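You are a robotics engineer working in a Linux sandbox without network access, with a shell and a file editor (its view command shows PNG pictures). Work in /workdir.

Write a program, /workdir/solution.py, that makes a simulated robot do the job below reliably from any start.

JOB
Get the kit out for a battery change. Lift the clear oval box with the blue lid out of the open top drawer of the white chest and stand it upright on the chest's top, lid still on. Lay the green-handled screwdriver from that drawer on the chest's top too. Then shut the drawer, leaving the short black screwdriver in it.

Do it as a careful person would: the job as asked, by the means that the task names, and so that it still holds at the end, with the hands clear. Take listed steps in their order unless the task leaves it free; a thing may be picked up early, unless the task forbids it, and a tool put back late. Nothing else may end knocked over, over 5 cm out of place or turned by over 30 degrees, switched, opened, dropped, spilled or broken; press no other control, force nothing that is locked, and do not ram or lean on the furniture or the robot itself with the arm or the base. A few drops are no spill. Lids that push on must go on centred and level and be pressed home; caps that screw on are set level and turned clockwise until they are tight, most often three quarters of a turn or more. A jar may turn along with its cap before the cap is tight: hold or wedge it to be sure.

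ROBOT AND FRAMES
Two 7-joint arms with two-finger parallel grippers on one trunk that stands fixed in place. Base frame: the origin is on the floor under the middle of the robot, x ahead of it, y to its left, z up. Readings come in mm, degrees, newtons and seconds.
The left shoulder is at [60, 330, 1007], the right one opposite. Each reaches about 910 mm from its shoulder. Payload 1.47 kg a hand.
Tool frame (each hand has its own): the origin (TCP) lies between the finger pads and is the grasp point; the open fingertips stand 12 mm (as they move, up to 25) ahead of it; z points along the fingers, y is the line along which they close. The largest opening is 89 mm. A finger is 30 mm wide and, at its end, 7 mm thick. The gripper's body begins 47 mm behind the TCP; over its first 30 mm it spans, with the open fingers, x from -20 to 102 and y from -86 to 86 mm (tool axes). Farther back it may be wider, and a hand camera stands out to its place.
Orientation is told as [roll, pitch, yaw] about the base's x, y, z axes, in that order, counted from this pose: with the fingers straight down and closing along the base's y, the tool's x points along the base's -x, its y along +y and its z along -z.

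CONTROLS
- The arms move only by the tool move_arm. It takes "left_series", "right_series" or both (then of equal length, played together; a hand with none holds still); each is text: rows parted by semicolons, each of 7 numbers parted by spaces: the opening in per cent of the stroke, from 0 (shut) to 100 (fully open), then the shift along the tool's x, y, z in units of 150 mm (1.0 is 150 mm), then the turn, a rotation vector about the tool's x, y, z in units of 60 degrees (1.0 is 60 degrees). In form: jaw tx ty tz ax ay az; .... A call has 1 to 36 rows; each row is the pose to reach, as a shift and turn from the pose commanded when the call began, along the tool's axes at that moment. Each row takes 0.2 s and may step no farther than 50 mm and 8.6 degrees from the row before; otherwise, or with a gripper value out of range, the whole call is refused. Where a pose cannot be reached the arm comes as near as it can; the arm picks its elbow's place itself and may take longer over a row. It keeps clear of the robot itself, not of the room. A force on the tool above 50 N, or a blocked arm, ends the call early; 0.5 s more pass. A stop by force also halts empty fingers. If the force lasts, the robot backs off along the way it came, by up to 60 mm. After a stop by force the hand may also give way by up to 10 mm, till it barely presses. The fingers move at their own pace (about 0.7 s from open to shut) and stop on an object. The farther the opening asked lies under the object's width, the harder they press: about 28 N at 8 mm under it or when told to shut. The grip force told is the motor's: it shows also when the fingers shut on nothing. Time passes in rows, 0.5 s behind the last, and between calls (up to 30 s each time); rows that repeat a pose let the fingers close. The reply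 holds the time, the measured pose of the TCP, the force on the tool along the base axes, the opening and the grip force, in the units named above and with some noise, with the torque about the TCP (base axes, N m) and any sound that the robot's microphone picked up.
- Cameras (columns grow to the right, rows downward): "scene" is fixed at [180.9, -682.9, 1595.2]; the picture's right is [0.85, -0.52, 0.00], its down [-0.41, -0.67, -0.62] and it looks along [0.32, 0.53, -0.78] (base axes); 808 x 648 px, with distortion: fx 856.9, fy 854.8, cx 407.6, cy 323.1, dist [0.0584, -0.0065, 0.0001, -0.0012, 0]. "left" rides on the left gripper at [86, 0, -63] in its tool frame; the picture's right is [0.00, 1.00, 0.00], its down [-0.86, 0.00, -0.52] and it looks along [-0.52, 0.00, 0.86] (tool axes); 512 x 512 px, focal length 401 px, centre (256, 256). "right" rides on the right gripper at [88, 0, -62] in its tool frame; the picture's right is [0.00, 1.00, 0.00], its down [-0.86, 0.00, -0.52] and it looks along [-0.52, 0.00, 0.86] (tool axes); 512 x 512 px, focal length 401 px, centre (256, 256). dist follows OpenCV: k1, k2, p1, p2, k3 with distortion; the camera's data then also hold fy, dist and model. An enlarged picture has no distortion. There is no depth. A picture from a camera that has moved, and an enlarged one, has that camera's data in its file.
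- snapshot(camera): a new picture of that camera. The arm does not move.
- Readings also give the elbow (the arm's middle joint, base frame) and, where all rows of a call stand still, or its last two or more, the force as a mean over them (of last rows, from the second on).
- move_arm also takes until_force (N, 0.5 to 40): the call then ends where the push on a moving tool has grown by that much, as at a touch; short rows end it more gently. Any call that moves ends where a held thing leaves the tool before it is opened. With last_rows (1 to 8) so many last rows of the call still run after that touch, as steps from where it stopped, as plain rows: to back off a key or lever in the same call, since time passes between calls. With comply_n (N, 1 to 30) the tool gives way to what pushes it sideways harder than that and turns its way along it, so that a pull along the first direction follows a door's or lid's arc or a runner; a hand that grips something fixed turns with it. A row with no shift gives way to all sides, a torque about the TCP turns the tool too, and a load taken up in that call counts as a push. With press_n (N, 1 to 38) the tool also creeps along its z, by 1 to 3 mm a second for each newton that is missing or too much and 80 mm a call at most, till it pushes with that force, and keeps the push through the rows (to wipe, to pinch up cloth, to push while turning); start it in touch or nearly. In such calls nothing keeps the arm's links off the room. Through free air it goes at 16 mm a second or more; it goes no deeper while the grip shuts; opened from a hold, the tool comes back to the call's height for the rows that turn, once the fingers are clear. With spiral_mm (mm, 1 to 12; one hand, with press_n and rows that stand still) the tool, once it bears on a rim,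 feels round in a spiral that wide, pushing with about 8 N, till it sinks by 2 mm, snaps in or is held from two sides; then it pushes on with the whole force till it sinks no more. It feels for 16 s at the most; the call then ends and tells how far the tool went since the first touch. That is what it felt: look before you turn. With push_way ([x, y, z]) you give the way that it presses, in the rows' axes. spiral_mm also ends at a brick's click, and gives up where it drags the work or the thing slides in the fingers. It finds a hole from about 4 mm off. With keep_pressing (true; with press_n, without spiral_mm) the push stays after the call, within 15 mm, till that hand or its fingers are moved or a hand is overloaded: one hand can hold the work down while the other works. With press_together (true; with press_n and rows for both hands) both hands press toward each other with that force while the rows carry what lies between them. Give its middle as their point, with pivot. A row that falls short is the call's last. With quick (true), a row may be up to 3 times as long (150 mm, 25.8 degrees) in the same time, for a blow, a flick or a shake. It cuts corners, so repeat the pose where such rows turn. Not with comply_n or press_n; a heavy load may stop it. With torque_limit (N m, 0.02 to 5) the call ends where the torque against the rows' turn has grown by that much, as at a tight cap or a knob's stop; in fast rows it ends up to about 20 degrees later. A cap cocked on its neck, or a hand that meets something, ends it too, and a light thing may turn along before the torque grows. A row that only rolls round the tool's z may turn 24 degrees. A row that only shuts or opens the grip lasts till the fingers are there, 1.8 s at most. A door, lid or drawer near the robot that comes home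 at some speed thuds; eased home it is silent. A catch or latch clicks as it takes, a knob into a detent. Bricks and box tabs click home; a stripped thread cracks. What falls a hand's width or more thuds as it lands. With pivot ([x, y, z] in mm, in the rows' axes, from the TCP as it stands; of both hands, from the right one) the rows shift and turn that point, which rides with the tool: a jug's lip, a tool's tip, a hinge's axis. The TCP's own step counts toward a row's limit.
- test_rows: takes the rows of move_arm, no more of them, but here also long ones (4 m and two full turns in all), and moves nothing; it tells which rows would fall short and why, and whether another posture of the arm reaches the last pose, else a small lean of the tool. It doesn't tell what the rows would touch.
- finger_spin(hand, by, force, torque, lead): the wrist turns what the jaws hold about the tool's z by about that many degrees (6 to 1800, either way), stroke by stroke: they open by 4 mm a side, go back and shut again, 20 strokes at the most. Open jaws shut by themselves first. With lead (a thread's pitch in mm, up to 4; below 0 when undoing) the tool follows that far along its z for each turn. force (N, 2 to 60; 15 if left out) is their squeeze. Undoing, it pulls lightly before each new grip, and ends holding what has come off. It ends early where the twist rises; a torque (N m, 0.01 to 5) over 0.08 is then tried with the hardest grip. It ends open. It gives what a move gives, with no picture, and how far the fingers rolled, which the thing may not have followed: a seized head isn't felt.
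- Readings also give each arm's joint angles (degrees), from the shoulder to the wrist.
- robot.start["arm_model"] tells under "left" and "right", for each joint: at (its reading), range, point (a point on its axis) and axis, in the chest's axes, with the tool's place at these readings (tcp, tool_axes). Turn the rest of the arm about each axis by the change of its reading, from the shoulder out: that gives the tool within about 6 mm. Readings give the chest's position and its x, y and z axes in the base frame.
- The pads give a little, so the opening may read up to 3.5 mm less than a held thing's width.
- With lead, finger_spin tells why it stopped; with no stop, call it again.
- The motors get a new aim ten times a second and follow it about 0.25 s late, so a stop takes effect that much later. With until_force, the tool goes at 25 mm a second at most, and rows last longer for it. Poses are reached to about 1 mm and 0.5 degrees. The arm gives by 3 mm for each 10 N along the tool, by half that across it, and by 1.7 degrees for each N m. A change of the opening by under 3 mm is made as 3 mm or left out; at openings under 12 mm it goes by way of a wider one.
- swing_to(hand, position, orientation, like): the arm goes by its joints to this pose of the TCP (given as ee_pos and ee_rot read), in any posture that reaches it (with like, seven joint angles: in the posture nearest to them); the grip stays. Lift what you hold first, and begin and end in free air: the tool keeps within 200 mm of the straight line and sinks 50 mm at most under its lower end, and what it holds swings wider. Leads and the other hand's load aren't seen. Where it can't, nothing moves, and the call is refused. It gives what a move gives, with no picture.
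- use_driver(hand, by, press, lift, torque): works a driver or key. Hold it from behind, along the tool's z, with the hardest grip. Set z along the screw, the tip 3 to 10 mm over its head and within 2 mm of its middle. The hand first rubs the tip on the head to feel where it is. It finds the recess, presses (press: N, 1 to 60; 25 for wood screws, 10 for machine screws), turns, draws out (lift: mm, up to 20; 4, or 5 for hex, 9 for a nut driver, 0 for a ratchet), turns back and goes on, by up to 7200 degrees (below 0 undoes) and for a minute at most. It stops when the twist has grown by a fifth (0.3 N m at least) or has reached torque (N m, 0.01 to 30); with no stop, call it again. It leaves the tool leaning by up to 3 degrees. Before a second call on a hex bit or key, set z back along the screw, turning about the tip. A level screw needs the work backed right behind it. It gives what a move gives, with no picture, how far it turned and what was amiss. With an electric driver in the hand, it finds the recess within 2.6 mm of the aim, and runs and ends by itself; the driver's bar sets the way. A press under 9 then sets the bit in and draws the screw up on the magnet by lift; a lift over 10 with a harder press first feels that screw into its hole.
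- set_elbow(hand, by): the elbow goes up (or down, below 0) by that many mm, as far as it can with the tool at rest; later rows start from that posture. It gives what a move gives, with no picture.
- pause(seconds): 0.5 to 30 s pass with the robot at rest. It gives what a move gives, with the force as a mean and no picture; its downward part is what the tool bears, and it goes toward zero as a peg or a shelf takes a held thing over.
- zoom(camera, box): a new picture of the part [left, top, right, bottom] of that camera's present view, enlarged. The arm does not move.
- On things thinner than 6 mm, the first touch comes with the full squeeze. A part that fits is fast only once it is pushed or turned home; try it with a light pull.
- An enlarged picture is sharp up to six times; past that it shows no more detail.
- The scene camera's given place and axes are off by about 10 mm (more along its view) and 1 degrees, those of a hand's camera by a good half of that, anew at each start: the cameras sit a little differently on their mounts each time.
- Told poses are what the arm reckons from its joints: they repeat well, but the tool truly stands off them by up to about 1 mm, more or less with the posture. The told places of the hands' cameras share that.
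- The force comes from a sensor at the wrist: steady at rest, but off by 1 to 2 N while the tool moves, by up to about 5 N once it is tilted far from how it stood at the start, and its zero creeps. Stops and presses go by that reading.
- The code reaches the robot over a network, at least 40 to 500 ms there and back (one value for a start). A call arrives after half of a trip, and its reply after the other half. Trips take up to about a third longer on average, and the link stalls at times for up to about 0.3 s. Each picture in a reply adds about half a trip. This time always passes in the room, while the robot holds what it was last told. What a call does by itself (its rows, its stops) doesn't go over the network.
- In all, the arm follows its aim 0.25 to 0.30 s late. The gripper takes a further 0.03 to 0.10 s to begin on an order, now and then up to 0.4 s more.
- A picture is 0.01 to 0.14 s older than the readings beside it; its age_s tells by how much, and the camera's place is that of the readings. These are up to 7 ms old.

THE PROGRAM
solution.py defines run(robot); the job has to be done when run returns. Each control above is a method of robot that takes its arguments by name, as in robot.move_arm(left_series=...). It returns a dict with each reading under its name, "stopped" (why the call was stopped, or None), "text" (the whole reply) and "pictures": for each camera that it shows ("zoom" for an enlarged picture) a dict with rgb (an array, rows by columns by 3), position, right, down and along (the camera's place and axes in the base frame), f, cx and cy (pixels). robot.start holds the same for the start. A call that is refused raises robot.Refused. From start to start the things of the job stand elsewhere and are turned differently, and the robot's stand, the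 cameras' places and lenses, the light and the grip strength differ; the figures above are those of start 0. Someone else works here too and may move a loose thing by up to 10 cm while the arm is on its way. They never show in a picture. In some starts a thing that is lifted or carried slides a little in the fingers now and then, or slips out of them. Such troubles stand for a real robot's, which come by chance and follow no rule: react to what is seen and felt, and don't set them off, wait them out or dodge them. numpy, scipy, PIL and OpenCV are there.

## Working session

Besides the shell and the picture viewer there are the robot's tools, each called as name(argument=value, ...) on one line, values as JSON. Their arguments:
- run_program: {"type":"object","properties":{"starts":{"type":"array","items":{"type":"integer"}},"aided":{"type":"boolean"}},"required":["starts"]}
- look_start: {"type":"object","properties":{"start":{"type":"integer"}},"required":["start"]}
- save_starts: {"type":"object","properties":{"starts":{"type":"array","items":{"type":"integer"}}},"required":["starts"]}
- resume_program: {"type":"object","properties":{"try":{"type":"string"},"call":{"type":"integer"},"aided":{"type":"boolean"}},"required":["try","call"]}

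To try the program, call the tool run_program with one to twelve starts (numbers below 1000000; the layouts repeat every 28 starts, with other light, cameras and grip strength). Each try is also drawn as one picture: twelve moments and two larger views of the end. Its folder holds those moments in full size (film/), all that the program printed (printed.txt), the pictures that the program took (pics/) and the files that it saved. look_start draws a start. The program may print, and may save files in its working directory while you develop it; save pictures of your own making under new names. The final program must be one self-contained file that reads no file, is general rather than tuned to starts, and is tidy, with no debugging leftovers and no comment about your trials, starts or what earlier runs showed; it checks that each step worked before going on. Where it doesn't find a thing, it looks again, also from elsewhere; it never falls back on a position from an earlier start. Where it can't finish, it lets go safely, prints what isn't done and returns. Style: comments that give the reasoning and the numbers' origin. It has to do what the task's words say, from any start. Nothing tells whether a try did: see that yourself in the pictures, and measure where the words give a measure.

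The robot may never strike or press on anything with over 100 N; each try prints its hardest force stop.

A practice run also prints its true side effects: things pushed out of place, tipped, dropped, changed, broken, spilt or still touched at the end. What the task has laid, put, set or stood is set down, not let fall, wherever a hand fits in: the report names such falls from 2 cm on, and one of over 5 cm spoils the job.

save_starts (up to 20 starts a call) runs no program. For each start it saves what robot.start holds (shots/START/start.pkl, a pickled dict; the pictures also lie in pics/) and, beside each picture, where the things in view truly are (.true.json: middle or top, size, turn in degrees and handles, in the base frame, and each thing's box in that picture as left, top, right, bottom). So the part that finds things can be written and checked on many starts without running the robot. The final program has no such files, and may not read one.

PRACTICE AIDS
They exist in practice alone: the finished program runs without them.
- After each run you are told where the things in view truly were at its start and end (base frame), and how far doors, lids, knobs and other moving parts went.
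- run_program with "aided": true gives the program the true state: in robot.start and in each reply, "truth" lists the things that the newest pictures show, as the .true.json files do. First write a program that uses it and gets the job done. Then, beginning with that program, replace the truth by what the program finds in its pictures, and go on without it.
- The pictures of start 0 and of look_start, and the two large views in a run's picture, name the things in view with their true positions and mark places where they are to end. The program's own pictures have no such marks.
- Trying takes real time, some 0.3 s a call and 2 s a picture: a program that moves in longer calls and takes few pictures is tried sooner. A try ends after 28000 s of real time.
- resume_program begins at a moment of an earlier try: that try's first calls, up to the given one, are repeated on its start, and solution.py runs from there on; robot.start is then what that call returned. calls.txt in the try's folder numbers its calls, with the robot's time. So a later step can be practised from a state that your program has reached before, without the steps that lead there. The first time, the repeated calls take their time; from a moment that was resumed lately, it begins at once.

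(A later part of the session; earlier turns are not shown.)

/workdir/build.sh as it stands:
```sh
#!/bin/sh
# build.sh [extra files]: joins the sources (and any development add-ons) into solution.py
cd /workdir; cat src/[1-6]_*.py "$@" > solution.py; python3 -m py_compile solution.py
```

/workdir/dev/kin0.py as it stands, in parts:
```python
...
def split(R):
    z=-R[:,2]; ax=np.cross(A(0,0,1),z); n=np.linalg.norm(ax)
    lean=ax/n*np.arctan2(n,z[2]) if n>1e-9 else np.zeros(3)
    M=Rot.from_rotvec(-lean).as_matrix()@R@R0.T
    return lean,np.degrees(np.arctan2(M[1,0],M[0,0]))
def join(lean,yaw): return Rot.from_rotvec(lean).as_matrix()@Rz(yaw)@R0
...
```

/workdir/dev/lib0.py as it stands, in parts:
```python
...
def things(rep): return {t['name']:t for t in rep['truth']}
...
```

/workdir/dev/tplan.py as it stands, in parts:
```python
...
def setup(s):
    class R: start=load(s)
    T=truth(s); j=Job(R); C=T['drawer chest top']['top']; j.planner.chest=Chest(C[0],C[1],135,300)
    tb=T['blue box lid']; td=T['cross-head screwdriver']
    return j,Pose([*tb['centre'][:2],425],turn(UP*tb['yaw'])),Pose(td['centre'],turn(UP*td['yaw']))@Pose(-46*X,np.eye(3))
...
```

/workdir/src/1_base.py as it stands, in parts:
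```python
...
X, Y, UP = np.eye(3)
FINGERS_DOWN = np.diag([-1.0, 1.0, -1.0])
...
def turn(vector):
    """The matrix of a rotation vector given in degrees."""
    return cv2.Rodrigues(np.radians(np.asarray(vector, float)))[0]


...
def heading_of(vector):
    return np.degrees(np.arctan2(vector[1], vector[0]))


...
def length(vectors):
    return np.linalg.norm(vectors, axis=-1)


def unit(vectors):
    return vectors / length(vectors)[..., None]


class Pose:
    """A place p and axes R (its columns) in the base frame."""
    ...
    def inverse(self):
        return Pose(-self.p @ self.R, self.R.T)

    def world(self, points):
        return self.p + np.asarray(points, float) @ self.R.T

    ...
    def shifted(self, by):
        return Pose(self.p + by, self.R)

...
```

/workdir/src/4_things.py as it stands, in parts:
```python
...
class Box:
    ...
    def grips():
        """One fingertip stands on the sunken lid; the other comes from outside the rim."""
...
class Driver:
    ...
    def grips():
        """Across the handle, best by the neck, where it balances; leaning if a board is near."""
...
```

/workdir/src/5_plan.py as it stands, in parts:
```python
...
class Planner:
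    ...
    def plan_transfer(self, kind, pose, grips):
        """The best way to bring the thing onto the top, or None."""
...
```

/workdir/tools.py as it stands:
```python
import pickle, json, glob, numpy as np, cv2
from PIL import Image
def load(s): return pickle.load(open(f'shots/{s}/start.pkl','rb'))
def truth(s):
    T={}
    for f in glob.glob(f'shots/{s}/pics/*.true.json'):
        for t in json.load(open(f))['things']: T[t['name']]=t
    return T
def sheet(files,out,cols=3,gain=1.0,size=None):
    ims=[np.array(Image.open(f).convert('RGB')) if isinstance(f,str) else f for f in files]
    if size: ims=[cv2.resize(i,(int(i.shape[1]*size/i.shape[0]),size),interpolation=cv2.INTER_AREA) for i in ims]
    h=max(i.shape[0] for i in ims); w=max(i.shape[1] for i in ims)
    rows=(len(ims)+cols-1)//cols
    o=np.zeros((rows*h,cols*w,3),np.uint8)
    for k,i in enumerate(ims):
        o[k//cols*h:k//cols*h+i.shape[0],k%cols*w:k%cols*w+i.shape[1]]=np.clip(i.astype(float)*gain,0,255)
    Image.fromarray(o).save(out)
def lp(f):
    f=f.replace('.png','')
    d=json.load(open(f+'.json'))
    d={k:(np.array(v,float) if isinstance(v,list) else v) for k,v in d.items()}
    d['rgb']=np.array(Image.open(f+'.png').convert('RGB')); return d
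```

run_program(starts=[33,34,35,36,37,38,39,40,41,42,43,56])

```text
start 33: the program ran to its end; ended at 195 s after 64 calls; force stops 0; side effects: none; picture: runs/010_start33/film.png
truly, at the start (base frame, mm): oval box middle [577.0, 198.0, 474.0], turned -36.0 degrees; drawer chest top top [729.0, -105.0, 603.0], turned -135.0 degrees; cross-head screwdriver middle [527.0, 89.0, 434.0], turned 148.0 degrees; top drawer middle [486.0, 139.0, 464.0], slid to 300.0 (shut 0.0, open 300.0); drawer lock middle [536.0, 358.0, 561.0], turned to -0.0 degrees (shut 0.0, open 90.0); blue box lid middle [577.0, 198.0, 521.0], turned -36.0 degrees; stubby flat screwdriver middle [531.0, -49.0, 434.0], turned -43.0 degrees
truly, at the end (base frame, mm): oval box middle [737.0, -25.0, 652.0], turned -120.0 degrees; drawer chest top top [729.0, -105.0, 603.0], turned -135.0 degrees; cross-head screwdriver middle [619.0, -192.0, 612.0], turned 135.0 degrees; top drawer middle [698.0, -73.0, 464.0], slid to -0.0 (shut 0.0, open 300.0)
truly, parts that move: top drawer slides from 0 (shut) to 300 (open) mm: 300 at the start, -0 to 300 on the way, -0 at the end; drawer lock turns from 0 (shut) to 90 (open) degrees: -0 at the start, -0 to -0 on the way, -0 at the end; locking bar slides from 0 (shut) to 4 (open) mm: -0 at the start, -0 to -0 on the way, -0 at the end; middle drawer slides from 0 (shut) to 300 (open) mm: 0 at the start, 0 to 0 on the way, 0 at the end

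start 34: the program ran to its end; ended at 207 s after 62 calls; force stops 0; side effects: none; picture: runs/010_start34/film.png
truly, at the start (base frame, mm): oval box middle [632.0, 132.0, 474.0], turned 129.0 degrees; drawer chest top top [800.0, -176.0, 603.0], turned -135.0 degrees; cross-head screwdriver middle [482.0, 40.0, 434.0], turned -169.0 degrees; top drawer middle [557.0, 68.0, 464.0], slid to 300.0 (shut 0.0, open 300.0); drawer lock middle [607.0, 288.0, 561.0], turned to -0.0 degrees (shut 0.0, open 90.0); blue box lid middle [632.0, 132.0, 521.0], turned 129.0 degrees; zinc-carbon battery middle [601.0, 151.0, 435.0], turned 137.0 degrees
truly, at the end (base frame, mm): oval box middle [684.0, -142.0, 652.0], turned 45.0 degrees; drawer chest top top [800.0, -176.0, 603.0], turned -135.0 degrees; cross-head screwdriver middle [780.0, -242.0, 612.0], turned -150.0 degrees; top drawer middle [769.0, -144.0, 464.0], slid to -0.0 (shut 0.0, open 300.0); blue box lid middle [684.0, -142.0, 699.0], turned 45.0 degrees
truly, parts that move: top drawer slides from 0 (shut) to 300 (open) mm: 300 at the start, -0 to 300 on the way, -0 at the end; drawer lock turns from 0 (shut) to 90 (open) degrees: -0 at the start, -0 to -0 on the way, -0 at the end; locking bar slides from 0 (shut) to 4 (open) mm: -0 at the start, -0 to -0 on the way, -0 at the end; middle drawer slides from 0 (shut) to 300 (open) mm: 0 at the start, 0 to 0 on the way, 0 at the end

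start 35: the program ran to its end; ended at 203 s after 64 calls; force stops 0; side effects: none; picture: runs/010_start35/film.png
truly, at the start (base frame, mm): oval box middle [494.0, 148.0, 474.0], turned -138.0 degrees; drawer chest top top [694.0, -140.0, 603.0], turned -135.0 degrees; cross-head screwdriver middle [377.0, 7.0, 434.0], turned -7.0 degrees; top drawer middle [451.0, 104.0, 464.0], slid to 300.0 (shut 0.0, open 300.0); drawer lock middle [501.0, 323.0, 561.0], turned to -0.0 degrees (shut 0.0, open 90.0); blue box lid middle [494.0, 148.0, 521.0], turned -138.0 degrees; stubby flat screwdriver middle [451.0, -129.0, 434.0], turned -43.0 degrees
truly, at the end (base frame, mm): oval box middle [700.0, -57.0, 652.0], turned -135.0 degrees; drawer chest top top [694.0, -140.0, 603.0], turned -135.0 degrees; cross-head screwdriver middle [589.0, -230.0, 612.0], turned -44.0 degrees; top drawer middle [663.0, -108.0, 464.0], slid to -0.0 (shut 0.0, open 300.0)
truly, parts that move: top drawer slides from 0 (shut) to 300 (open) mm: 300 at the start, -0 to 300 on the way, -0 at the end; drawer lock turns from 0 (shut) to 90 (open) degrees: -0 at the start, -0 to -0 on the way, -0 at the end; middle drawer slides from 0 (shut) to 300 (open) mm: 0 at the start, 0 to 0 on the way, 0 at the end; locking bar slides from 0 (shut) to 4 (open) mm: -0 at the start, -0 to -0 on the way, -0 at the end

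start 36: the program ran to its end; ended at 215 s after 62 calls; force stops 0; side effects: none; picture: runs/010_start36/film.png
truly, at the start (base frame, mm): oval box middle [624.0, 174.0, 474.0], turned -36.0 degrees; drawer chest top top [765.0, -140.0, 603.0], turned -135.0 degrees; cross-head screwdriver middle [487.0, 74.0, 434.0], turned 87.0 degrees; top drawer middle [522.0, 104.0, 464.0], slid to 300.0 (shut 0.0, open 300.0); drawer lock middle [571.0, 323.0, 561.0], turned to -0.0 degrees (shut 0.0, open 90.0); blue box lid middle [624.0, 174.0, 521.0], turned -36.0 degrees; stubby flat screwdriver middle [578.0, -72.0, 434.0], turned -43.0 degrees
truly, at the end (base frame, mm): oval box middle [673.0, -133.0, 652.0], turned -135.0 degrees; drawer chest top top [765.0, -140.0, 603.0], turned -135.0 degrees; cross-head screwdriver middle [788.0, -207.0, 612.0], turned 60.0 degrees; top drawer middle [734.0, -108.0, 464.0], slid to -0.0 (shut 0.0, open 300.0); blue box lid middle [673.0, -133.0, 699.0], turned -135.0 degrees; zinc-carbon battery middle [623.0, -141.0, 613.0], turned -127.0 degrees
truly, parts that move: top drawer slides from 0 (shut) to 300 (open) mm: 300 at the start, -0 to 300 on the way, -0 at the end; drawer lock turns from 0 (shut) to 90 (open) degrees: -0 at the start, -0 to -0 on the way, -0 at the end; middle drawer slides from 0 (shut) to 300 (open) mm: 0 at the start, 0 to 0 on the way, 0 at the end

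start 37: the program ran to its end; ended at 184 s after 63 calls; force stops 0; side effects: none; picture: runs/010_start37/film.png
truly, at the start (base frame, mm): oval box middle [598.0, 103.0, 474.0], turned -35.0 degrees; drawer chest top top [765.0, -211.0, 603.0], turned -135.0 degrees; cross-head screwdriver middle [496.0, -20.0, 434.0], turned -73.0 degrees; top drawer middle [522.0, 33.0, 464.0], slid to 300.0 (shut 0.0, open 300.0); drawer lock middle [572.0, 252.0, 561.0], turned to -0.0 degrees (shut 0.0, open 90.0); blue box lid middle [598.0, 103.0, 521.0], turned -35.0 degrees
truly, at the end (base frame, mm): oval box middle [790.0, -150.0, 652.0], turned -45.0 degrees; drawer chest top top [765.0, -211.0, 603.0], turned -135.0 degrees; cross-head screwdriver middle [684.0, -296.0, 612.0], turned -45.0 degrees; top drawer middle [734.0, -179.0, 464.0], slid to -0.0 (shut 0.0, open 300.0)
truly, parts that move: top drawer slides from 0 (shut) to 300 (open) mm: 300 at the start, -0 to 300 on the way, -0 at the end; drawer lock turns from 0 (shut) to 90 (open) degrees: -0 at the start, -0 to -0 on the way, -0 at the end; locking bar slides from 0 (shut) to 4 (open) mm: -0 at the start, -0 to -0 on the way, -0 at the end; middle drawer slides from 0 (shut) to 300 (open) mm: 0 at the start, 0 to 0 on the way, 0 at the end

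start 38: the program ran to its end; ended at 200 s after 61 calls; force stops 0; side effects: none; picture: runs/010_start38/film.png
truly, at the start (base frame, mm): oval box middle [477.0, 132.0, 474.0], turned 129.0 degrees; drawer chest top top [694.0, -140.0, 603.0], turned -135.0 degrees; cross-head screwdriver middle [358.0, 23.0, 434.0], turned -33.0 degrees; top drawer middle [451.0, 104.0, 464.0], slid to 300.0 (shut 0.0, open 300.0); drawer lock middle [501.0, 323.0, 561.0], turned to -0.0 degrees (shut 0.0, open 90.0); blue box lid middle [477.0, 132.0, 521.0], turned 129.0 degrees
truly, at the end (base frame, mm): oval box middle [736.0, -61.0, 652.0], turned 120.0 degrees; drawer chest top top [694.0, -140.0, 603.0], turned -135.0 degrees; cross-head screwdriver middle [620.0, -217.0, 612.0], turned -32.0 degrees; top drawer middle [663.0, -108.0, 464.0], slid to -0.0 (shut 0.0, open 300.0)
truly, parts that move: top drawer slides from 0 (shut) to 300 (open) mm: 300 at the start, -0 to 300 on the way, -0 at the end; drawer lock turns from 0 (shut) to 90 (open) degrees: -0 at the start, -0 to -0 on the way, -0 at the end; middle drawer slides from 0 (shut) to 300 (open) mm: 0 at the start, 0 to 0 on the way, 0 at the end

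start 39: the program ran to its end; ended at 181 s after 64 calls; force stops 0; side effects: none; picture: runs/010_start39/film.png
truly, at the start (base frame, mm): oval box middle [560.0, 229.0, 474.0], turned -59.0 degrees; drawer chest top top [729.0, -105.0, 603.0], turned -135.0 degrees; cross-head screwdriver middle [449.0, 92.0, 434.0], turned -87.0 degrees; top drawer middle [486.0, 139.0, 464.0], slid to 300.0 (shut 0.0, open 300.0); drawer lock middle [536.0, 358.0, 561.0], turned to -0.0 degrees (shut 0.0, open 90.0)
truly, at the end (base frame, mm): oval box middle [734.0, -21.0, 652.0], turned -120.0 degrees; drawer chest top top [729.0, -105.0, 603.0], turned -135.0 degrees; cross-head screwdriver middle [648.0, -192.0, 612.0], turned -45.0 degrees; top drawer middle [698.0, -73.0, 464.0], slid to -0.0 (shut 0.0, open 300.0)
truly, parts that move: top drawer slides from 0 (shut) to 300 (open) mm: 300 at the start, -0 to 300 on the way, -0 at the end; drawer lock turns from 0 (shut) to 90 (open) degrees: -0 at the start, -0 to -0 on the way, -0 at the end; locking bar slides from 0 (shut) to 4 (open) mm: -0 at the start, -0 to -0 on the way, -0 at the end; middle drawer slides from 0 (shut) to 300 (open) mm: 0 at the start, 0 to 0 on the way, 0 at the end

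start 40: the program ran to its end; ended at 183 s after 64 calls; force stops 0; side effects: none; picture: runs/010_start40/film.png
truly, at the start (base frame, mm): oval box middle [581.0, 136.0, 474.0], turned -22.0 degrees; drawer chest top top [694.0, -140.0, 603.0], turned -135.0 degrees; cross-head screwdriver middle [392.0, 34.0, 434.0], turned -43.0 degrees; top drawer middle [451.0, 104.0, 464.0], slid to 300.0 (shut 0.0, open 300.0); drawer lock middle [501.0, 323.0, 561.0], turned to -0.0 degrees (shut 0.0, open 90.0); blue box lid middle [581.0, 136.0, 521.0], turned -22.0 degrees; stubby flat screwdriver middle [502.0, -78.0, 434.0], turned -43.0 degrees
truly, at the end (base frame, mm): oval box middle [740.0, -62.0, 652.0], turned -15.0 degrees; drawer chest top top [694.0, -140.0, 603.0], turned -135.0 degrees; cross-head screwdriver middle [614.0, -227.0, 612.0], turned -45.0 degrees; top drawer middle [663.0, -108.0, 464.0], slid to -0.0 (shut 0.0, open 300.0)
truly, parts that move: top drawer slides from 0 (shut) to 300 (open) mm: 300 at the start, -0 to 300 on the way, -0 at the end; drawer lock turns from 0 (shut) to 90 (open) degrees: -0 at the start, -0 to -0 on the way, -0 at the end; locking bar slides from 0 (shut) to 4 (open) mm: -0 at the start, -0 to -0 on the way, -0 at the end; middle drawer slides from 0 (shut) to 300 (open) mm: 0 at the start, 0 to 0 on the way, 0 at the end

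start 41: the program ran to its end; ended at 183 s after 64 calls; force stops 0; side effects: none; picture: runs/010_start41/film.png
truly, at the start (base frame, mm): oval box middle [558.0, 131.0, 474.0], turned -165.0 degrees; drawer chest top top [729.0, -176.0, 603.0], turned -135.0 degrees; cross-head screwdriver middle [429.0, -57.0, 434.0], turned 127.0 degrees; top drawer middle [486.0, 68.0, 464.0], slid to 300.0 (shut 0.0, open 300.0); drawer lock middle [536.0, 288.0, 561.0], turned to -0.0 degrees (shut 0.0, open 90.0); blue box lid middle [558.0, 131.0, 521.0], turned -165.0 degrees; stubby flat screwdriver middle [478.0, -173.0, 434.0], turned -47.0 degrees
truly, at the end (base frame, mm): oval box middle [725.0, -111.0, 652.0], turned -165.0 degrees; drawer chest top top [729.0, -176.0, 603.0], turned -135.0 degrees; cross-head screwdriver middle [598.0, -267.0, 612.0], turned 135.0 degrees; top drawer middle [698.0, -144.0, 464.0], slid to -0.0 (shut 0.0, open 300.0)
truly, parts that move: top drawer slides from 0 (shut) to 300 (open) mm: 300 at the start, -0 to 300 on the way, -0 at the end; drawer lock turns from 0 (shut) to 90 (open) degrees: -0 at the start, -0 to -0 on the way, -0 at the end; locking bar slides from 0 (shut) to 4 (open) mm: -0 at the start, -0 to -0 on the way, -0 at the end; middle drawer slides from 0 (shut) to 300 (open) mm: 0 at the start, 0 to 0 on the way, 0 at the end

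start 42: the program ran to its end; ended at 209 s after 64 calls; force stops 0; side effects: none; picture: runs/010_start42/film.png
truly, at the start (base frame, mm): oval box middle [547.0, 168.0, 474.0], turned -36.0 degrees; drawer chest top top [694.0, -140.0, 603.0], turned -135.0 degrees; cross-head screwdriver middle [498.0, 50.0, 434.0], turned -25.0 degrees; top drawer middle [451.0, 104.0, 464.0], slid to 300.0 (shut 0.0, open 300.0); drawer lock middle [501.0, 323.0, 561.0], turned to -0.0 degrees (shut 0.0, open 90.0); blue box lid middle [547.0, 168.0, 521.0], turned -36.0 degrees; zinc-carbon battery middle [514.0, 173.0, 435.0], turned -33.0 degrees; zinc-carbon battery middle [527.0, 188.0, 435.0], turned -38.0 degrees; zinc-carbon battery middle [583.0, 158.0, 435.0], turned -28.0 degrees
truly, at the end (base frame, mm): oval box middle [735.0, -58.0, 652.0], turned -31.0 degrees; drawer chest top top [694.0, -140.0, 603.0], turned -135.0 degrees; cross-head screwdriver middle [615.0, -213.0, 612.0], turned -30.0 degrees; top drawer middle [663.0, -108.0, 464.0], slid to -0.0 (shut 0.0, open 300.0)
truly, parts that move: top drawer slides from 0 (shut) to 300 (open) mm: 300 at the start, -0 to 300 on the way, -0 at the end; drawer lock turns from 0 (shut) to 90 (open) degrees: -0 at the start, -0 to -0 on the way, -0 at the end; middle drawer slides from 0 (shut) to 300 (open) mm: 0 at the start, 0 to 0 on the way, 0 at the end; bottom drawer slides from 0 (shut) to 300 (open) mm: 0 at the start, 0 to 0 on the way, 0 at the end

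start 43: the program ran to its end; ended at 196 s after 65 calls; force stops 0; side effects: none; picture: runs/010_start43/film.png
truly, at the start (base frame, mm): oval box middle [650.0, 130.0, 474.0], turned -75.0 degrees; drawer chest top top [800.0, -176.0, 603.0], turned -135.0 degrees; cross-head screwdriver middle [485.0, 4.0, 434.0], turned -45.0 degrees; top drawer middle [557.0, 68.0, 464.0], slid to 300.0 (shut 0.0, open 300.0); drawer lock middle [607.0, 288.0, 561.0], turned to -0.0 degrees (shut 0.0, open 90.0); blue box lid middle [650.0, 130.0, 521.0], turned -75.0 degrees
truly, at the end (base frame, mm): oval box middle [689.0, -145.0, 652.0], turned -135.0 degrees; drawer chest top top [800.0, -176.0, 603.0], turned -135.0 degrees; cross-head screwdriver middle [781.0, -266.0, 612.0], turned 15.0 degrees; top drawer middle [769.0, -144.0, 464.0], slid to -0.0 (shut 0.0, open 300.0); blue box lid middle [689.0, -145.0, 699.0], turned -135.0 degrees; zinc-carbon battery middle [639.0, -153.0, 613.0], turned -127.0 degrees
truly, parts that move: top drawer slides from 0 (shut) to 300 (open) mm: 300 at the start, -0 to 300 on the way, -0 at the end; drawer lock turns from 0 (shut) to 90 (open) degrees: -0 at the start, -0 to -0 on the way, -0 at the end; middle drawer slides from 0 (shut) to 300 (open) mm: 0 at the start, 0 to 0 on the way, 0 at the end; locking bar slides from 0 (shut) to 4 (open) mm: -0 at the start, -0 to -0 on the way, -0 at the end

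start 56: the program ran to its end; ended at 188 s after 61 calls; force stops 0; side effects: none; picture: runs/010_start56/film.png
truly, at the start (base frame, mm): oval box middle [573.0, 96.0, 474.0], turned 160.0 degrees; drawer chest top top [694.0, -140.0, 603.0], turned -135.0 degrees; cross-head screwdriver middle [393.0, 36.0, 434.0], turned 100.0 degrees; top drawer middle [451.0, 104.0, 464.0], slid to 300.0 (shut 0.0, open 300.0); drawer lock middle [501.0, 323.0, 561.0], turned to -0.0 degrees (shut 0.0, open 90.0); blue box lid middle [573.0, 96.0, 521.0], turned 160.0 degrees
truly, at the end (base frame, mm): oval box middle [702.0, -61.0, 652.0], turned -150.0 degrees; drawer chest top top [694.0, -140.0, 603.0], turned -135.0 degrees; cross-head screwdriver middle [584.0, -206.0, 612.0], turned 120.0 degrees; top drawer middle [663.0, -108.0, 464.0], slid to -0.0 (shut 0.0, open 300.0)
truly, parts that move: top drawer slides from 0 (shut) to 300 (open) mm: 300 at the start, -0 to 300 on the way, -0 at the end; drawer lock turns from 0 (shut) to 90 (open) degrees: -0 at the start, -0 to -0 on the way, -0 at the end; locking bar slides from 0 (shut) to 4 (open) mm: -0 at the start, -0 to -0 on the way, -0 at the end; middle drawer slides from 0 (shut) to 300 (open) mm: 0 at the start, 0 to 0 on the way, 0 at the end
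```

```bash
cd /workdir && cat > dev/summ.py <<'E'
import sys,re,numpy as np
np.set_printoptions(precision=1,suppress=True,linewidth=200)
def nums(s): return [float(x) for x in re.findall(r'-?\d+\.?\d*',s)]
for d in sys.argv[1:]:
    L=open(d+'/log.txt').read().split('\n'); out=[]; plan=None
    for l in L:
        if '>> survey' in l:
            c=nums(l)[:3]; a=np.radians(c[2]); R=np.array([[np.cos(a),-np.sin(a)],[np.sin(a),np.cos(a)]])
        if '>> plan_transfer (' in l: plan=nums(l.split("'")[-2]); out.append('|'+l.split("'")[1][0]+str(int(nums(l)[0])))
        if 'take/set_jaws' in l or ('set_down/touch' in l and 'TOUCH' in l): out.append('w%.1f'%nums(l.split(' w ')[1])[0])
        if 'set_down/touch' in l and 'TOUCH' in l: out.append('z%.0f'%nums(l.split('[')[1])[2])
        if '>> locate' in l and plan and 'None' not in l:
            p=nums(l.split("'")[-2]); e=R.T@(np.array(p[:2])-c[:2])-plan[:2]
            out.append('err %.0f %.0f'%(np.hypot(*e),(p[3]-c[2]-plan[3]+90)%180-90)); plan=None
    print(d[5:],*out)
E
python3 dev/summ.py runs/008_* runs/009_* runs/010_*
```

```text
008_start0 |l10 w7.7 w7.7 z726 err 2 -0 |r43 w18.5 w18.0 z630 err 1 -1
008_start2 |l42 w7.6 w7.6 z726 err 3 -0 |r83 w18.1 w18.1 z629 err 3 -0
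008_start3 |l98 w7.6 w7.6 z726 err 1 0 |r81 w18.1 w18.1 z631 err 3 -0
008_start4 |r6 w7.5 w7.5 z725 err 5 -0 |r141 w19.2 w19.2 z633 err 2 -0
008_start5 |l16 w7.6 err 262 -90 |r6 w7.6 w7.6 z726 err 4 0 |r27 w17.9 w17.9 z631 err 1 0
008_start6 |l99 w8.1 w7.8 z726 err 3 0 |r97 w18.0 w18.0 z635 err 2 -0
008_start7 |l2 w7.5 w7.5 z725 err 5 -0 |r86 w18.5 w17.9 z634 err 2 -1
008_start8 |l47 w7.7 w7.7 z725 err 4 -0 |r84 w17.8 w17.8 z631 err 4 -0
009_start10 |r6 w8.0 w8.0 z725 err 3 -0 |r110 w18.2 w18.2 z634 err 3 -0
009_start11 |l12 w8.0 w8.0 z723 err 5 1 |r8 w18.0 w18.0 z628 err 1 -0
009_start12 |r6 w7.7 w7.7 z726 err 8 0 |r1 w18.0 w18.0 z631 err 4 1
009_start13 |r7 w7.7 w7.7 z725 err 8 0 |r169 w18.5 w18.5 z636 err 0 -1
009_start14 |r6 w8.0 w7.6 z725 err 3 -0 |r1 w18.1 w18.1 z629 err 3 -0
009_start15 |l91 w8.3 w8.3 z724 err 5 -1 |r78 w18.0 w18.0 z628 err 3 0
009_start28 |l10 w7.6 w7.6 z725 err 5 0 |r30 w18.0 w18.0 z629 err 1 0
009_start29 |r2 w7.7 w7.7 z724 err 6 -0 |r13 w17.8 w17.8 z627 err 2 0
009_start30 |l41 w7.7 w7.7 z723 err 7 -0 |r91 w17.8 w17.8 z628 err 2 -1
009_start31 |l99 w7.6 w7.6 z725 err 5 0 |r90 w18.0 w18.0 z634 err 3 -0
009_start32 |r6 w8.4 w8.4 z724 err 7 -0 |r141 w19.2 w19.2 z633 err 5 -0
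009_start9 |r8 w8.0 w8.0 z724 err 3 0 |r5 w18.1 w18.1 z628 err 3 0
010_start33 |l16 w7.8 w7.8 z725 err 3 -1 |r39 w18.0 w18.0 z632 err 4 0
010_start34 |l95 w7.5 w7.5 z726 err 1 -0 |r95 w17.9 w17.9 z632 err 1 -0
010_start35 |l2 w7.8 w7.8 z726 err 4 -0 |r79 w18.1 w18.1 z632 err 2 0
010_start36 |l49 w7.7 w7.7 z726 err 6 -0 |r84 w18.0 w18.0 z631 err 4 -0
010_start37 |r7 w8.0 w7.5 z726 err 1 -0 |r5 w18.0 w18.0 z628 err 3 0
010_start38 |r6 w7.5 w7.5 z724 err 6 -1 |r111 w18.9 w18.3 z635 err 4 -1
010_start39 |l12 w7.7 w7.7 z726 err 3 1 |r8 w18.0 w18.0 z628 err 2 0
010_start40 |r6 w7.5 w7.5 z724 err 7 0 |r1 w18.0 w18.0 z628 err 3 -0
010_start41 |r8 w7.7 w7.7 z725 err 4 0 |r172 w18.5 w18.5 z636 err 2 -0
010_start42 |r6 w7.7 w7.7 z725 err 8 -1 |r1 w18.0 w18.0 z628 err 3 0
010_start43 |l93 w7.5 w7.5 z724 err 6 -1 |r80 w17.9 w17.9 z629 err 4 -0
010_start56 |l10 w7.6 w7.6 z726 err 5 0 |r30 w17.9 w17.9 z629 err 3 -0
```

run_program(starts=[5], aided=true)

```text
start 5: the program ran to its end; ended at 196 s after 64 calls; force stops 0; side effects: none; picture: runs/011_start5/film.png
truly, at the start (base frame, mm): oval box middle [577.0, 198.0, 474.0], turned -36.0 degrees; drawer chest top top [729.0, -105.0, 603.0], turned -135.0 degrees; cross-head screwdriver middle [527.0, 89.0, 434.0], turned 148.0 degrees; top drawer middle [486.0, 139.0, 464.0], slid to 300.0 (shut 0.0, open 300.0); drawer lock middle [536.0, 358.0, 561.0], turned to -0.0 degrees (shut 0.0, open 90.0); blue box lid middle [577.0, 198.0, 521.0], turned -36.0 degrees; zinc-carbon battery middle [543.0, 203.0, 435.0], turned -33.0 degrees
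truly, at the end (base frame, mm): oval box middle [741.0, -23.0, 652.0], turned -120.0 degrees; drawer chest top top [729.0, -105.0, 603.0], turned -135.0 degrees; cross-head screwdriver middle [621.0, -192.0, 612.0], turned 135.0 degrees; top drawer middle [698.0, -73.0, 464.0], slid to -0.0 (shut 0.0, open 300.0)
truly, parts that move: top drawer slides from 0 (shut) to 300 (open) mm: 300 at the start, -0 to 300 on the way, -0 at the end; drawer lock turns from 0 (shut) to 90 (open) degrees: -0 at the start, -0 to -0 on the way, -0 at the end; middle drawer slides from 0 (shut) to 300 (open) mm: 0 at the start, 0 to 0 on the way, 0 at the end; locking bar slides from 0 (shut) to 4 (open) mm: -0 at the start, -0 to -0 on the way, -0 at the end; bottom drawer slides from 0 (shut) to 300 (open) mm: 0 at the start, 0 to 0 on the way, 0 at the end
```

```bash
cd /workdir && cat > dev/e6.py <<'E'


def run(robot):
    r = dict(robot.start)
    R = Rotation.from_euler("xyz", r["left_ee_rot"], degrees=True).as_matrix() @ FINGERS_DOWN
    def mv(name, pts, **k):
        r = robot.move_arm(left_series='; '.join('0 %f %f %f 0 0 0' % tuple(R.T @ np.array(p, float) / 150) for p in pts), **k)
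        s = robot.snapshot(camera='left')
        print(name, r['left_ee_pos'], r['left_gripper_width'], r['left_wrist_force'], r['left_wrist_torque'], r['stopped'], [(t['centre'], t['yaw'], t['tilt']) for t in s['truth'] if t['name'] == 'blue box lid'])
    print(r['left_gripper_width'])
    a = np.array([-33.5, -38, 0])
    mv('lift', [(0, 0, 25 * k / 4) for k in range(1, 5)] + [a * k / 8 + (0, 0, 25) for k in range(1, 9)])
    u = unit(a); v = np.cross(u, UP)
    for amp in (10, 24):
        for nm, d in (('side', u), ('along', v), ('up', UP * 2)):
            mv(nm + str(amp), [d * amp, d * amp, d * 0, d * 0] * 4)
    mv('quick', [UP * 120, UP * 120, UP * 0, UP * 0] * 3, quick=True)
    mv('quick', [u * 90, u * 90, UP * 0, UP * 0] * 3, quick=True)
E
./build.sh dev/e6.py
```

```text
(no output)
```

resume_program(try="008_start5", call=23, aided=true)

```text
start 5: the program ran to its end; ended at 99 s after 18 calls; force stops 0; side effects: none; picture: runs/012_start5/film.png
truly, at the start (base frame, mm): oval box middle [577.0, 198.0, 474.0], turned -36.0 degrees; drawer chest top top [729.0, -105.0, 603.0], turned -135.0 degrees; cross-head screwdriver middle [527.0, 89.0, 434.0], turned 148.0 degrees; top drawer middle [486.0, 139.0, 464.0], slid to 300.0 (shut 0.0, open 300.0); drawer lock middle [536.0, 358.0, 561.0], turned to -0.0 degrees (shut 0.0, open 90.0); blue box lid middle [577.0, 198.0, 521.0], turned -36.0 degrees; zinc-carbon battery middle [543.0, 203.0, 435.0], turned -33.0 degrees
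truly, at the end (base frame, mm): oval box middle [555.0, 171.0, 474.0], turned -34.0 degrees; drawer chest top top [729.0, -105.0, 603.0], turned -135.0 degrees; cross-head screwdriver middle [527.0, 89.0, 434.0], turned 148.0 degrees; top drawer middle [486.0, 139.0, 464.0], slid to 300.0 (shut 0.0, open 300.0); blue box lid middle [555.0, 171.0, 521.0], turned -34.0 degrees; zinc-carbon battery middle [560.0, 131.0, 435.0], turned -35.0 degrees; drawer lock middle [536.0, 358.0, 561.0], turned to -0.0 degrees (shut 0.0, open 90.0); stubby flat screwdriver middle [531.0, -49.0, 434.0], turned -43.0 degrees; middle drawer middle [700.0, -75.0, 287.0], slid to 0.0 (shut 0.0, open 300.0)
truly, parts that move: top drawer slides from 0 (shut) to 300 (open) mm: 300 at the start, 300 to 300 on the way, 300 at the end; drawer lock turns from 0 (shut) to 90 (open) degrees: -0 at the start, -0 to -0 on the way, -0 at the end; locking bar slides from 0 (shut) to 4 (open) mm: -0 at the start, -0 to -0 on the way, -0 at the end; middle drawer slides from 0 (shut) to 300 (open) mm: 0 at the start, 0 to 0 on the way, 0 at the end
7.6
lift [534.0, 139.7, 571.8] 0.0 [0.1, 0.3, 0.0] [-0.04, 0.02, 0.0] stopped in row 9 (left hand): the held thing left the tool; the commanded pose is now the measured one [([555.0, 171.0, 521.0], -34.0, 0)]
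side10 [533.9, 140.0, 571.8] 0.0 [0.1, 0.0, 0.1] [0.0, 0.02, 0.0] None [([555.0, 171.0, 521.0], -34.0, 0)]
along10 [534.1, 140.0, 571.6] 0.0 [0.0, 0.0, -0.3] [0.0, 0.01, 0.01] None [([555.0, 171.0, 521.0], -34.0, 0)]
up10 [534.0, 139.6, 572.4] 0.0 [0.3, 0.1, -0.2] [0.0, 0.04, 0.01] None [([555.0, 171.0, 521.0], -34.0, 0)]
side24 [534.3, 139.6, 572.1] 0.0 [0.2, 0.1, -0.2] [-0.01, 0.04, 0.01] None [([555.0, 171.0, 521.0], -34.0, 0)]
along24 [533.8, 139.1, 571.9] 0.0 [0.1, 0.1, -0.2] [0.0, 0.02, 0.0] None [([555.0, 171.0, 521.0], -34.0, 0)]
up24 [533.8, 139.5, 571.9] 0.0 [0.0, 0.0, -0.2] [0.01, 0.0, 0.01] None [([555.0, 171.0, 521.0], -34.0, 0)]
quick [534.0, 139.8, 571.7] 0.0 [0.1, 0.0, -0.4] [0.02, 0.02, 0.01] None [([555.0, 171.0, 521.0], -34.0, 0)]
quick [533.9, 139.4, 571.7] 0.0 [0.2, -0.1, -0.1] [0.01, 0.03, 0.01] None [([555.0, 171.0, 521.0], -34.0, 0)]
```

```bash
cd /workdir && python3 - <<'E'
s=open('dev/e6.py').read()
i=s.index("    mv('lift'")
open('dev/e7.py','w').write(s[:i]+'''    mv('stay', [(0, 0, 0)])
    for k in range(8):
        mv('up', [(0, 0, 2), (0, 0, 4)])
    for k in range(3):
        mv('side', [a / 8, a / 4])
''')
E
./build.sh dev/e7.py
```

```text
(no output)
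```

resume_program(try="008_start5", call=23, aided=true)

```text
start 5: the program ran to its end; ended at 81 s after 24 calls; force stops 0; side effects: tub used/cap is still touched; picture: runs/013_start5/film.png
truly, at the start (base frame, mm): oval box middle [577.0, 198.0, 474.0], turned -36.0 degrees; drawer chest top top [729.0, -105.0, 603.0], turned -135.0 degrees; cross-head screwdriver middle [527.0, 89.0, 434.0], turned 148.0 degrees; top drawer middle [486.0, 139.0, 464.0], slid to 300.0 (shut 0.0, open 300.0); drawer lock middle [536.0, 358.0, 561.0], turned to -0.0 degrees (shut 0.0, open 90.0); blue box lid middle [577.0, 198.0, 521.0], turned -36.0 degrees; zinc-carbon battery middle [543.0, 203.0, 435.0], turned -33.0 degrees
truly, at the end (base frame, mm): oval box middle [550.0, 169.0, 502.0], turned -36.0 degrees; drawer chest top top [729.0, -105.0, 603.0], turned -135.0 degrees; cross-head screwdriver middle [527.0, 89.0, 434.0], turned 148.0 degrees; top drawer middle [486.0, 139.0, 464.0], slid to 300.0 (shut 0.0, open 300.0); blue box lid middle [552.0, 170.0, 549.0], turned -36.0 degrees; zinc-carbon battery middle [509.0, 161.0, 464.0], turned -33.0 degrees; zinc-carbon battery middle [592.0, 171.0, 461.0], turned -32.0 degrees; stubby flat screwdriver middle [531.0, -49.0, 434.0], turned -43.0 degrees; drawer lock middle [536.0, 358.0, 561.0], turned to -0.0 degrees (shut 0.0, open 90.0); middle drawer middle [700.0, -75.0, 287.0], slid to 0.0 (shut 0.0, open 300.0)
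truly, parts that move: top drawer slides from 0 (shut) to 300 (open) mm: 300 at the start, 300 to 300 on the way, 300 at the end; drawer lock turns from 0 (shut) to 90 (open) degrees: -0 at the start, -0 to -0 on the way, -0 at the end; middle drawer slides from 0 (shut) to 300 (open) mm: 0 at the start, 0 to 0 on the way, 0 at the end
7.6
stay [551.9, 158.8, 547.8] 7.6 [0.3, 0.2, 2.7] [-0.03, 0.02, -0.01] None [([578.0, 198.0, 522.0], -36.0, 0)]
up [549.8, 158.9, 549.7] 7.6 [0.0, 0.3, -1.5] [-0.09, 0.03, 0.01] None [([576.0, 198.0, 523.0], -36.0, 0)]
up [549.8, 159.2, 553.1] 7.6 [0.2, 0.2, -1.3] [-0.07, 0.07, 0.0] None [([576.0, 199.0, 527.0], -36.0, 0)]
up [550.6, 158.6, 558.2] 7.6 [0.0, 0.2, -1.5] [-0.08, 0.03, 0.01] None [([577.0, 198.0, 531.0], -36.0, 1)]
up [550.4, 158.6, 561.5] 7.6 [0.1, 0.0, -1.6] [-0.05, 0.04, 0.01] None [([577.0, 198.0, 535.0], -36.0, 1)]
up [550.1, 158.8, 565.8] 7.6 [0.2, 0.0, -1.7] [-0.06, 0.06, 0.0] None [([576.0, 198.0, 539.0], -36.0, 1)]
up [550.1, 159.2, 569.9] 7.6 [0.4, 0.3, -1.5] [-0.09, 0.1, 0.01] None [([576.0, 198.0, 541.0], -36.0, 2)]
up [550.2, 158.7, 574.4] 7.6 [0.2, 0.1, -1.6] [-0.06, 0.07, 0.01] None [([576.0, 198.0, 546.0], -36.0, 2)]
up [550.0, 158.6, 577.8] 7.6 [-0.1, 0.0, -1.6] [-0.05, 0.03, 0.01] None [([576.0, 198.0, 549.0], -36.0, 2)]
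side [541.7, 149.9, 578.1] 7.6 [0.1, 0.2, -1.6] [-0.07, 0.06, 0.01] None [([568.0, 189.0, 549.0], -36.0, 2)]
side [533.2, 140.9, 577.8] 7.6 [-0.1, 0.2, -1.4] [-0.07, 0.02, 0.01] None [([560.0, 180.0, 549.0], -36.0, 2)]
side [525.3, 131.3, 577.9] 7.6 [0.2, 0.4, -1.6] [-0.11, 0.07, 0.0] None [([551.0, 170.0, 549.0], -36.0, 3)]
```

```bash
cd /workdir && python3 - <<'E'
s=open('dev/e6.py').read()
i=s.index("    mv('lift'"); j=s.index("    u = unit")
open('dev/e7.py','w').write(s[:i]+'''    mv('stay', [(0, 0, 0)])
    for k in range(8):
        mv('up', [(0, 0, 2), (0, 0, 4)])
    for k in range(3):
        mv('side', [a / 8, a / 4])
'''+s[j:])
E
./build.sh dev/e7.py
```

```text
(no output)
```

resume_program(try="008_start5", call=23, aided=true)

```text
start 5: the program ran to its end; ended at 115 s after 40 calls; force stops 0; side effects: none; picture: runs/014_start5/film.png
truly, at the start (base frame, mm): oval box middle [577.0, 198.0, 474.0], turned -36.0 degrees; drawer chest top top [729.0, -105.0, 603.0], turned -135.0 degrees; cross-head screwdriver middle [527.0, 89.0, 434.0], turned 148.0 degrees; top drawer middle [486.0, 139.0, 464.0], slid to 300.0 (shut 0.0, open 300.0); drawer lock middle [536.0, 358.0, 561.0], turned to -0.0 degrees (shut 0.0, open 90.0); blue box lid middle [577.0, 198.0, 521.0], turned -36.0 degrees; zinc-carbon battery middle [543.0, 203.0, 435.0], turned -33.0 degrees
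truly, at the end (base frame, mm): oval box middle [538.0, 145.0, 474.0], turned -33.0 degrees; drawer chest top top [729.0, -105.0, 603.0], turned -135.0 degrees; cross-head screwdriver middle [524.0, 85.0, 434.0], turned 147.0 degrees; top drawer middle [486.0, 139.0, 464.0], slid to 300.0 (shut 0.0, open 300.0); blue box lid middle [538.0, 145.0, 521.0], turned -33.0 degrees; zinc-carbon battery middle [530.0, 175.0, 435.0], turned -31.0 degrees; zinc-carbon battery middle [573.0, 147.0, 435.0], turned -36.0 degrees; stubby flat screwdriver middle [531.0, -49.0, 434.0], turned -43.0 degrees; drawer lock middle [536.0, 358.0, 561.0], turned to -0.0 degrees (shut 0.0, open 90.0); middle drawer middle [700.0, -75.0, 287.0], slid to 0.0 (shut 0.0, open 300.0)
truly, parts that move: top drawer slides from 0 (shut) to 300 (open) mm: 300 at the start, 300 to 300 on the way, 300 at the end; drawer lock turns from 0 (shut) to 90 (open) degrees: -0 at the start, -0 to -0 on the way, -0 at the end; middle drawer slides from 0 (shut) to 300 (open) mm: 0 at the start, 0 to 0 on the way, 0 at the end
7.6
stay [551.9, 158.8, 547.8] 7.6 [0.3, 0.2, 2.7] [-0.03, 0.02, -0.01] None [([578.0, 198.0, 522.0], -36.0, 0)]
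up [549.8, 158.9, 549.7] 7.6 [0.0, 0.3, -1.5] [-0.09, 0.03, 0.01] None [([576.0, 198.0, 523.0], -36.0, 0)]
up [549.8, 159.2, 553.1] 7.6 [0.2, 0.2, -1.3] [-0.07, 0.07, 0.0] None [([576.0, 199.0, 527.0], -36.0, 0)]
up [550.7, 158.5, 558.0] 7.6 [0.1, 0.0, -1.4] [-0.05, 0.05, 0.01] None [([577.0, 198.0, 531.0], -36.0, 0)]
up [550.4, 158.6, 562.2] 7.6 [0.1, 0.0, -1.5] [-0.05, 0.04, 0.01] None [([577.0, 198.0, 535.0], -36.0, 0)]
up [550.4, 158.7, 565.9] 7.6 [-0.2, 0.2, -1.5] [-0.07, 0.0, 0.0] None [([577.0, 198.0, 539.0], -36.0, 0)]
up [550.4, 159.8, 570.5] 7.6 [0.1, 0.3, -1.6] [-0.09, 0.04, 0.01] None [([577.0, 199.0, 543.0], -36.0, 1)]
up [550.3, 159.5, 573.9] 7.6 [-0.1, 0.0, -1.6] [-0.05, 0.02, 0.01] None [([577.0, 199.0, 546.0], -36.0, 2)]
up [550.5, 159.3, 577.9] 7.6 [-0.1, 0.0, -1.6] [-0.05, 0.03, 0.01] None [([577.0, 199.0, 549.0], -36.0, 2)]
side [541.0, 149.7, 577.8] 7.6 [0.1, 0.1, -1.6] [-0.06, 0.06, 0.01] None [([567.0, 189.0, 549.0], -36.0, 2)]
side [533.4, 140.3, 578.1] 7.6 [0.1, 0.2, -1.3] [-0.07, 0.05, 0.01] None [([560.0, 179.0, 549.0], -36.0, 2)]
side [525.3, 130.8, 578.1] 7.6 [0.1, 0.2, -1.6] [-0.08, 0.06, 0.0] None [([552.0, 170.0, 549.0], -36.0, 3)]
side10 [525.3, 130.5, 577.7] 7.6 [0.1, 0.1, -1.5] [-0.06, 0.05, 0.01] None [([551.0, 170.0, 548.0], -36.0, 3)]
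along10 [524.8, 130.9, 577.8] 7.6 [-0.1, 0.3, -1.4] [-0.09, 0.04, 0.02] None [([551.0, 170.0, 548.0], -36.0, 4)]
up10 [525.1, 130.4, 578.2] 7.6 [0.0, 0.1, -1.5] [-0.07, 0.05, 0.01] None [([551.0, 170.0, 548.0], -36.0, 4)]
side24 [525.3, 130.8, 577.9] 7.6 [0.2, 0.2, -1.5] [-0.08, 0.07, 0.0] None [([551.0, 170.0, 547.0], -36.0, 4)]
along24 [525.5, 130.3, 577.7] 7.6 [0.0, 0.0, -1.6] [-0.05, 0.04, 0.0] None [([551.0, 170.0, 547.0], -36.0, 4)]
up24 [525.6, 130.9, 578.0] 7.6 [0.3, 0.1, -1.7] [-0.07, 0.09, 0.0] None [([552.0, 170.0, 547.0], -36.0, 5)]
quick [525.6, 130.5, 578.2] 7.1 [0.2, 0.2, -1.7] [-0.07, 0.07, 0.01] None [([551.0, 169.0, 541.0], -36.0, 11)]
quick [526.5, 132.9, 579.5] 0.0 [0.6, 0.9, -0.2] [-0.1, 0.07, 0.01] None [([538.0, 145.0, 521.0], -33.0, 0)]
```

```bash
cd /workdir && cat > dev/tcover.py <<'E'
import sys,time; sys.path.insert(0,'.'); sys.path.insert(0,'dev')
from tplan import *
kind={'b':Box,'d':Driver}[sys.argv[1]]; N=int(sys.argv[2]); rng=np.random.default_rng(int(sys.argv[3]))
ok=0; T=[]
for n in range(N):
    s=rng.integers(16); j,b,d=setup(s); pl=j.planner; ch=pl.chest
    if kind is Driver:
        r=pl.plan_transfer(Box,b,list(Box.grips())); pl.things[Box]=r.way_out[-1].shifted(-15*UP)@r.grip.setting.inverse()
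    while 1:
        l=Pose((rng.uniform(120,449),rng.uniform(-185,185),425+kind.rest),turn(UP*rng.uniform(0,360)))
        o=l.world(kind.outline)
        if o[:,0].min()>120 and o[:,0].max()<449 and np.abs(o[:,1]).max()<185 and length((ch.frame@l).p-(b if kind is Box else d).p)<float(sys.argv[4]): break
    p=ch.frame@l; pl.things[kind]=p; t=time.time(); r=pl.plan_transfer(kind,p,list(kind.grips())); T.append(time.time()-t)
    ok+=bool(r)
    if not r: print('NONE',s,ch.numbers[:2],l.p[:2],round(heading_of(l.R[:,0])),'%.1f'%T[-1],flush=True)
print(kind.name,ok,'of',N,'time',np.mean(T),np.max(T))
E
(timeout 560 python3 dev/tcover.py b 100 1 100 > /tmp/ob) & timeout 560 python3 dev/tcover.py d 80 1 100 > /tmp/od; wait; cat /tmp/ob /tmp/od
```

```text
the oval box 100 of 100 time 0.33334482431411744 0.9049117565155029
NONE 11 [ 729. -105.] [413.4 -29.9] 95 0.2
NONE 4 [ 729. -176.] [250.3 148.4] 6 0.3
NONE 5 [ 729. -105.] [171.6   4.5] 82 0.2
NONE 8 [ 765. -140.] [274.7 160.9] -14 0.3
the green screwdriver 76 of 80 time 2.8322818100452425 10.641677379608154
```

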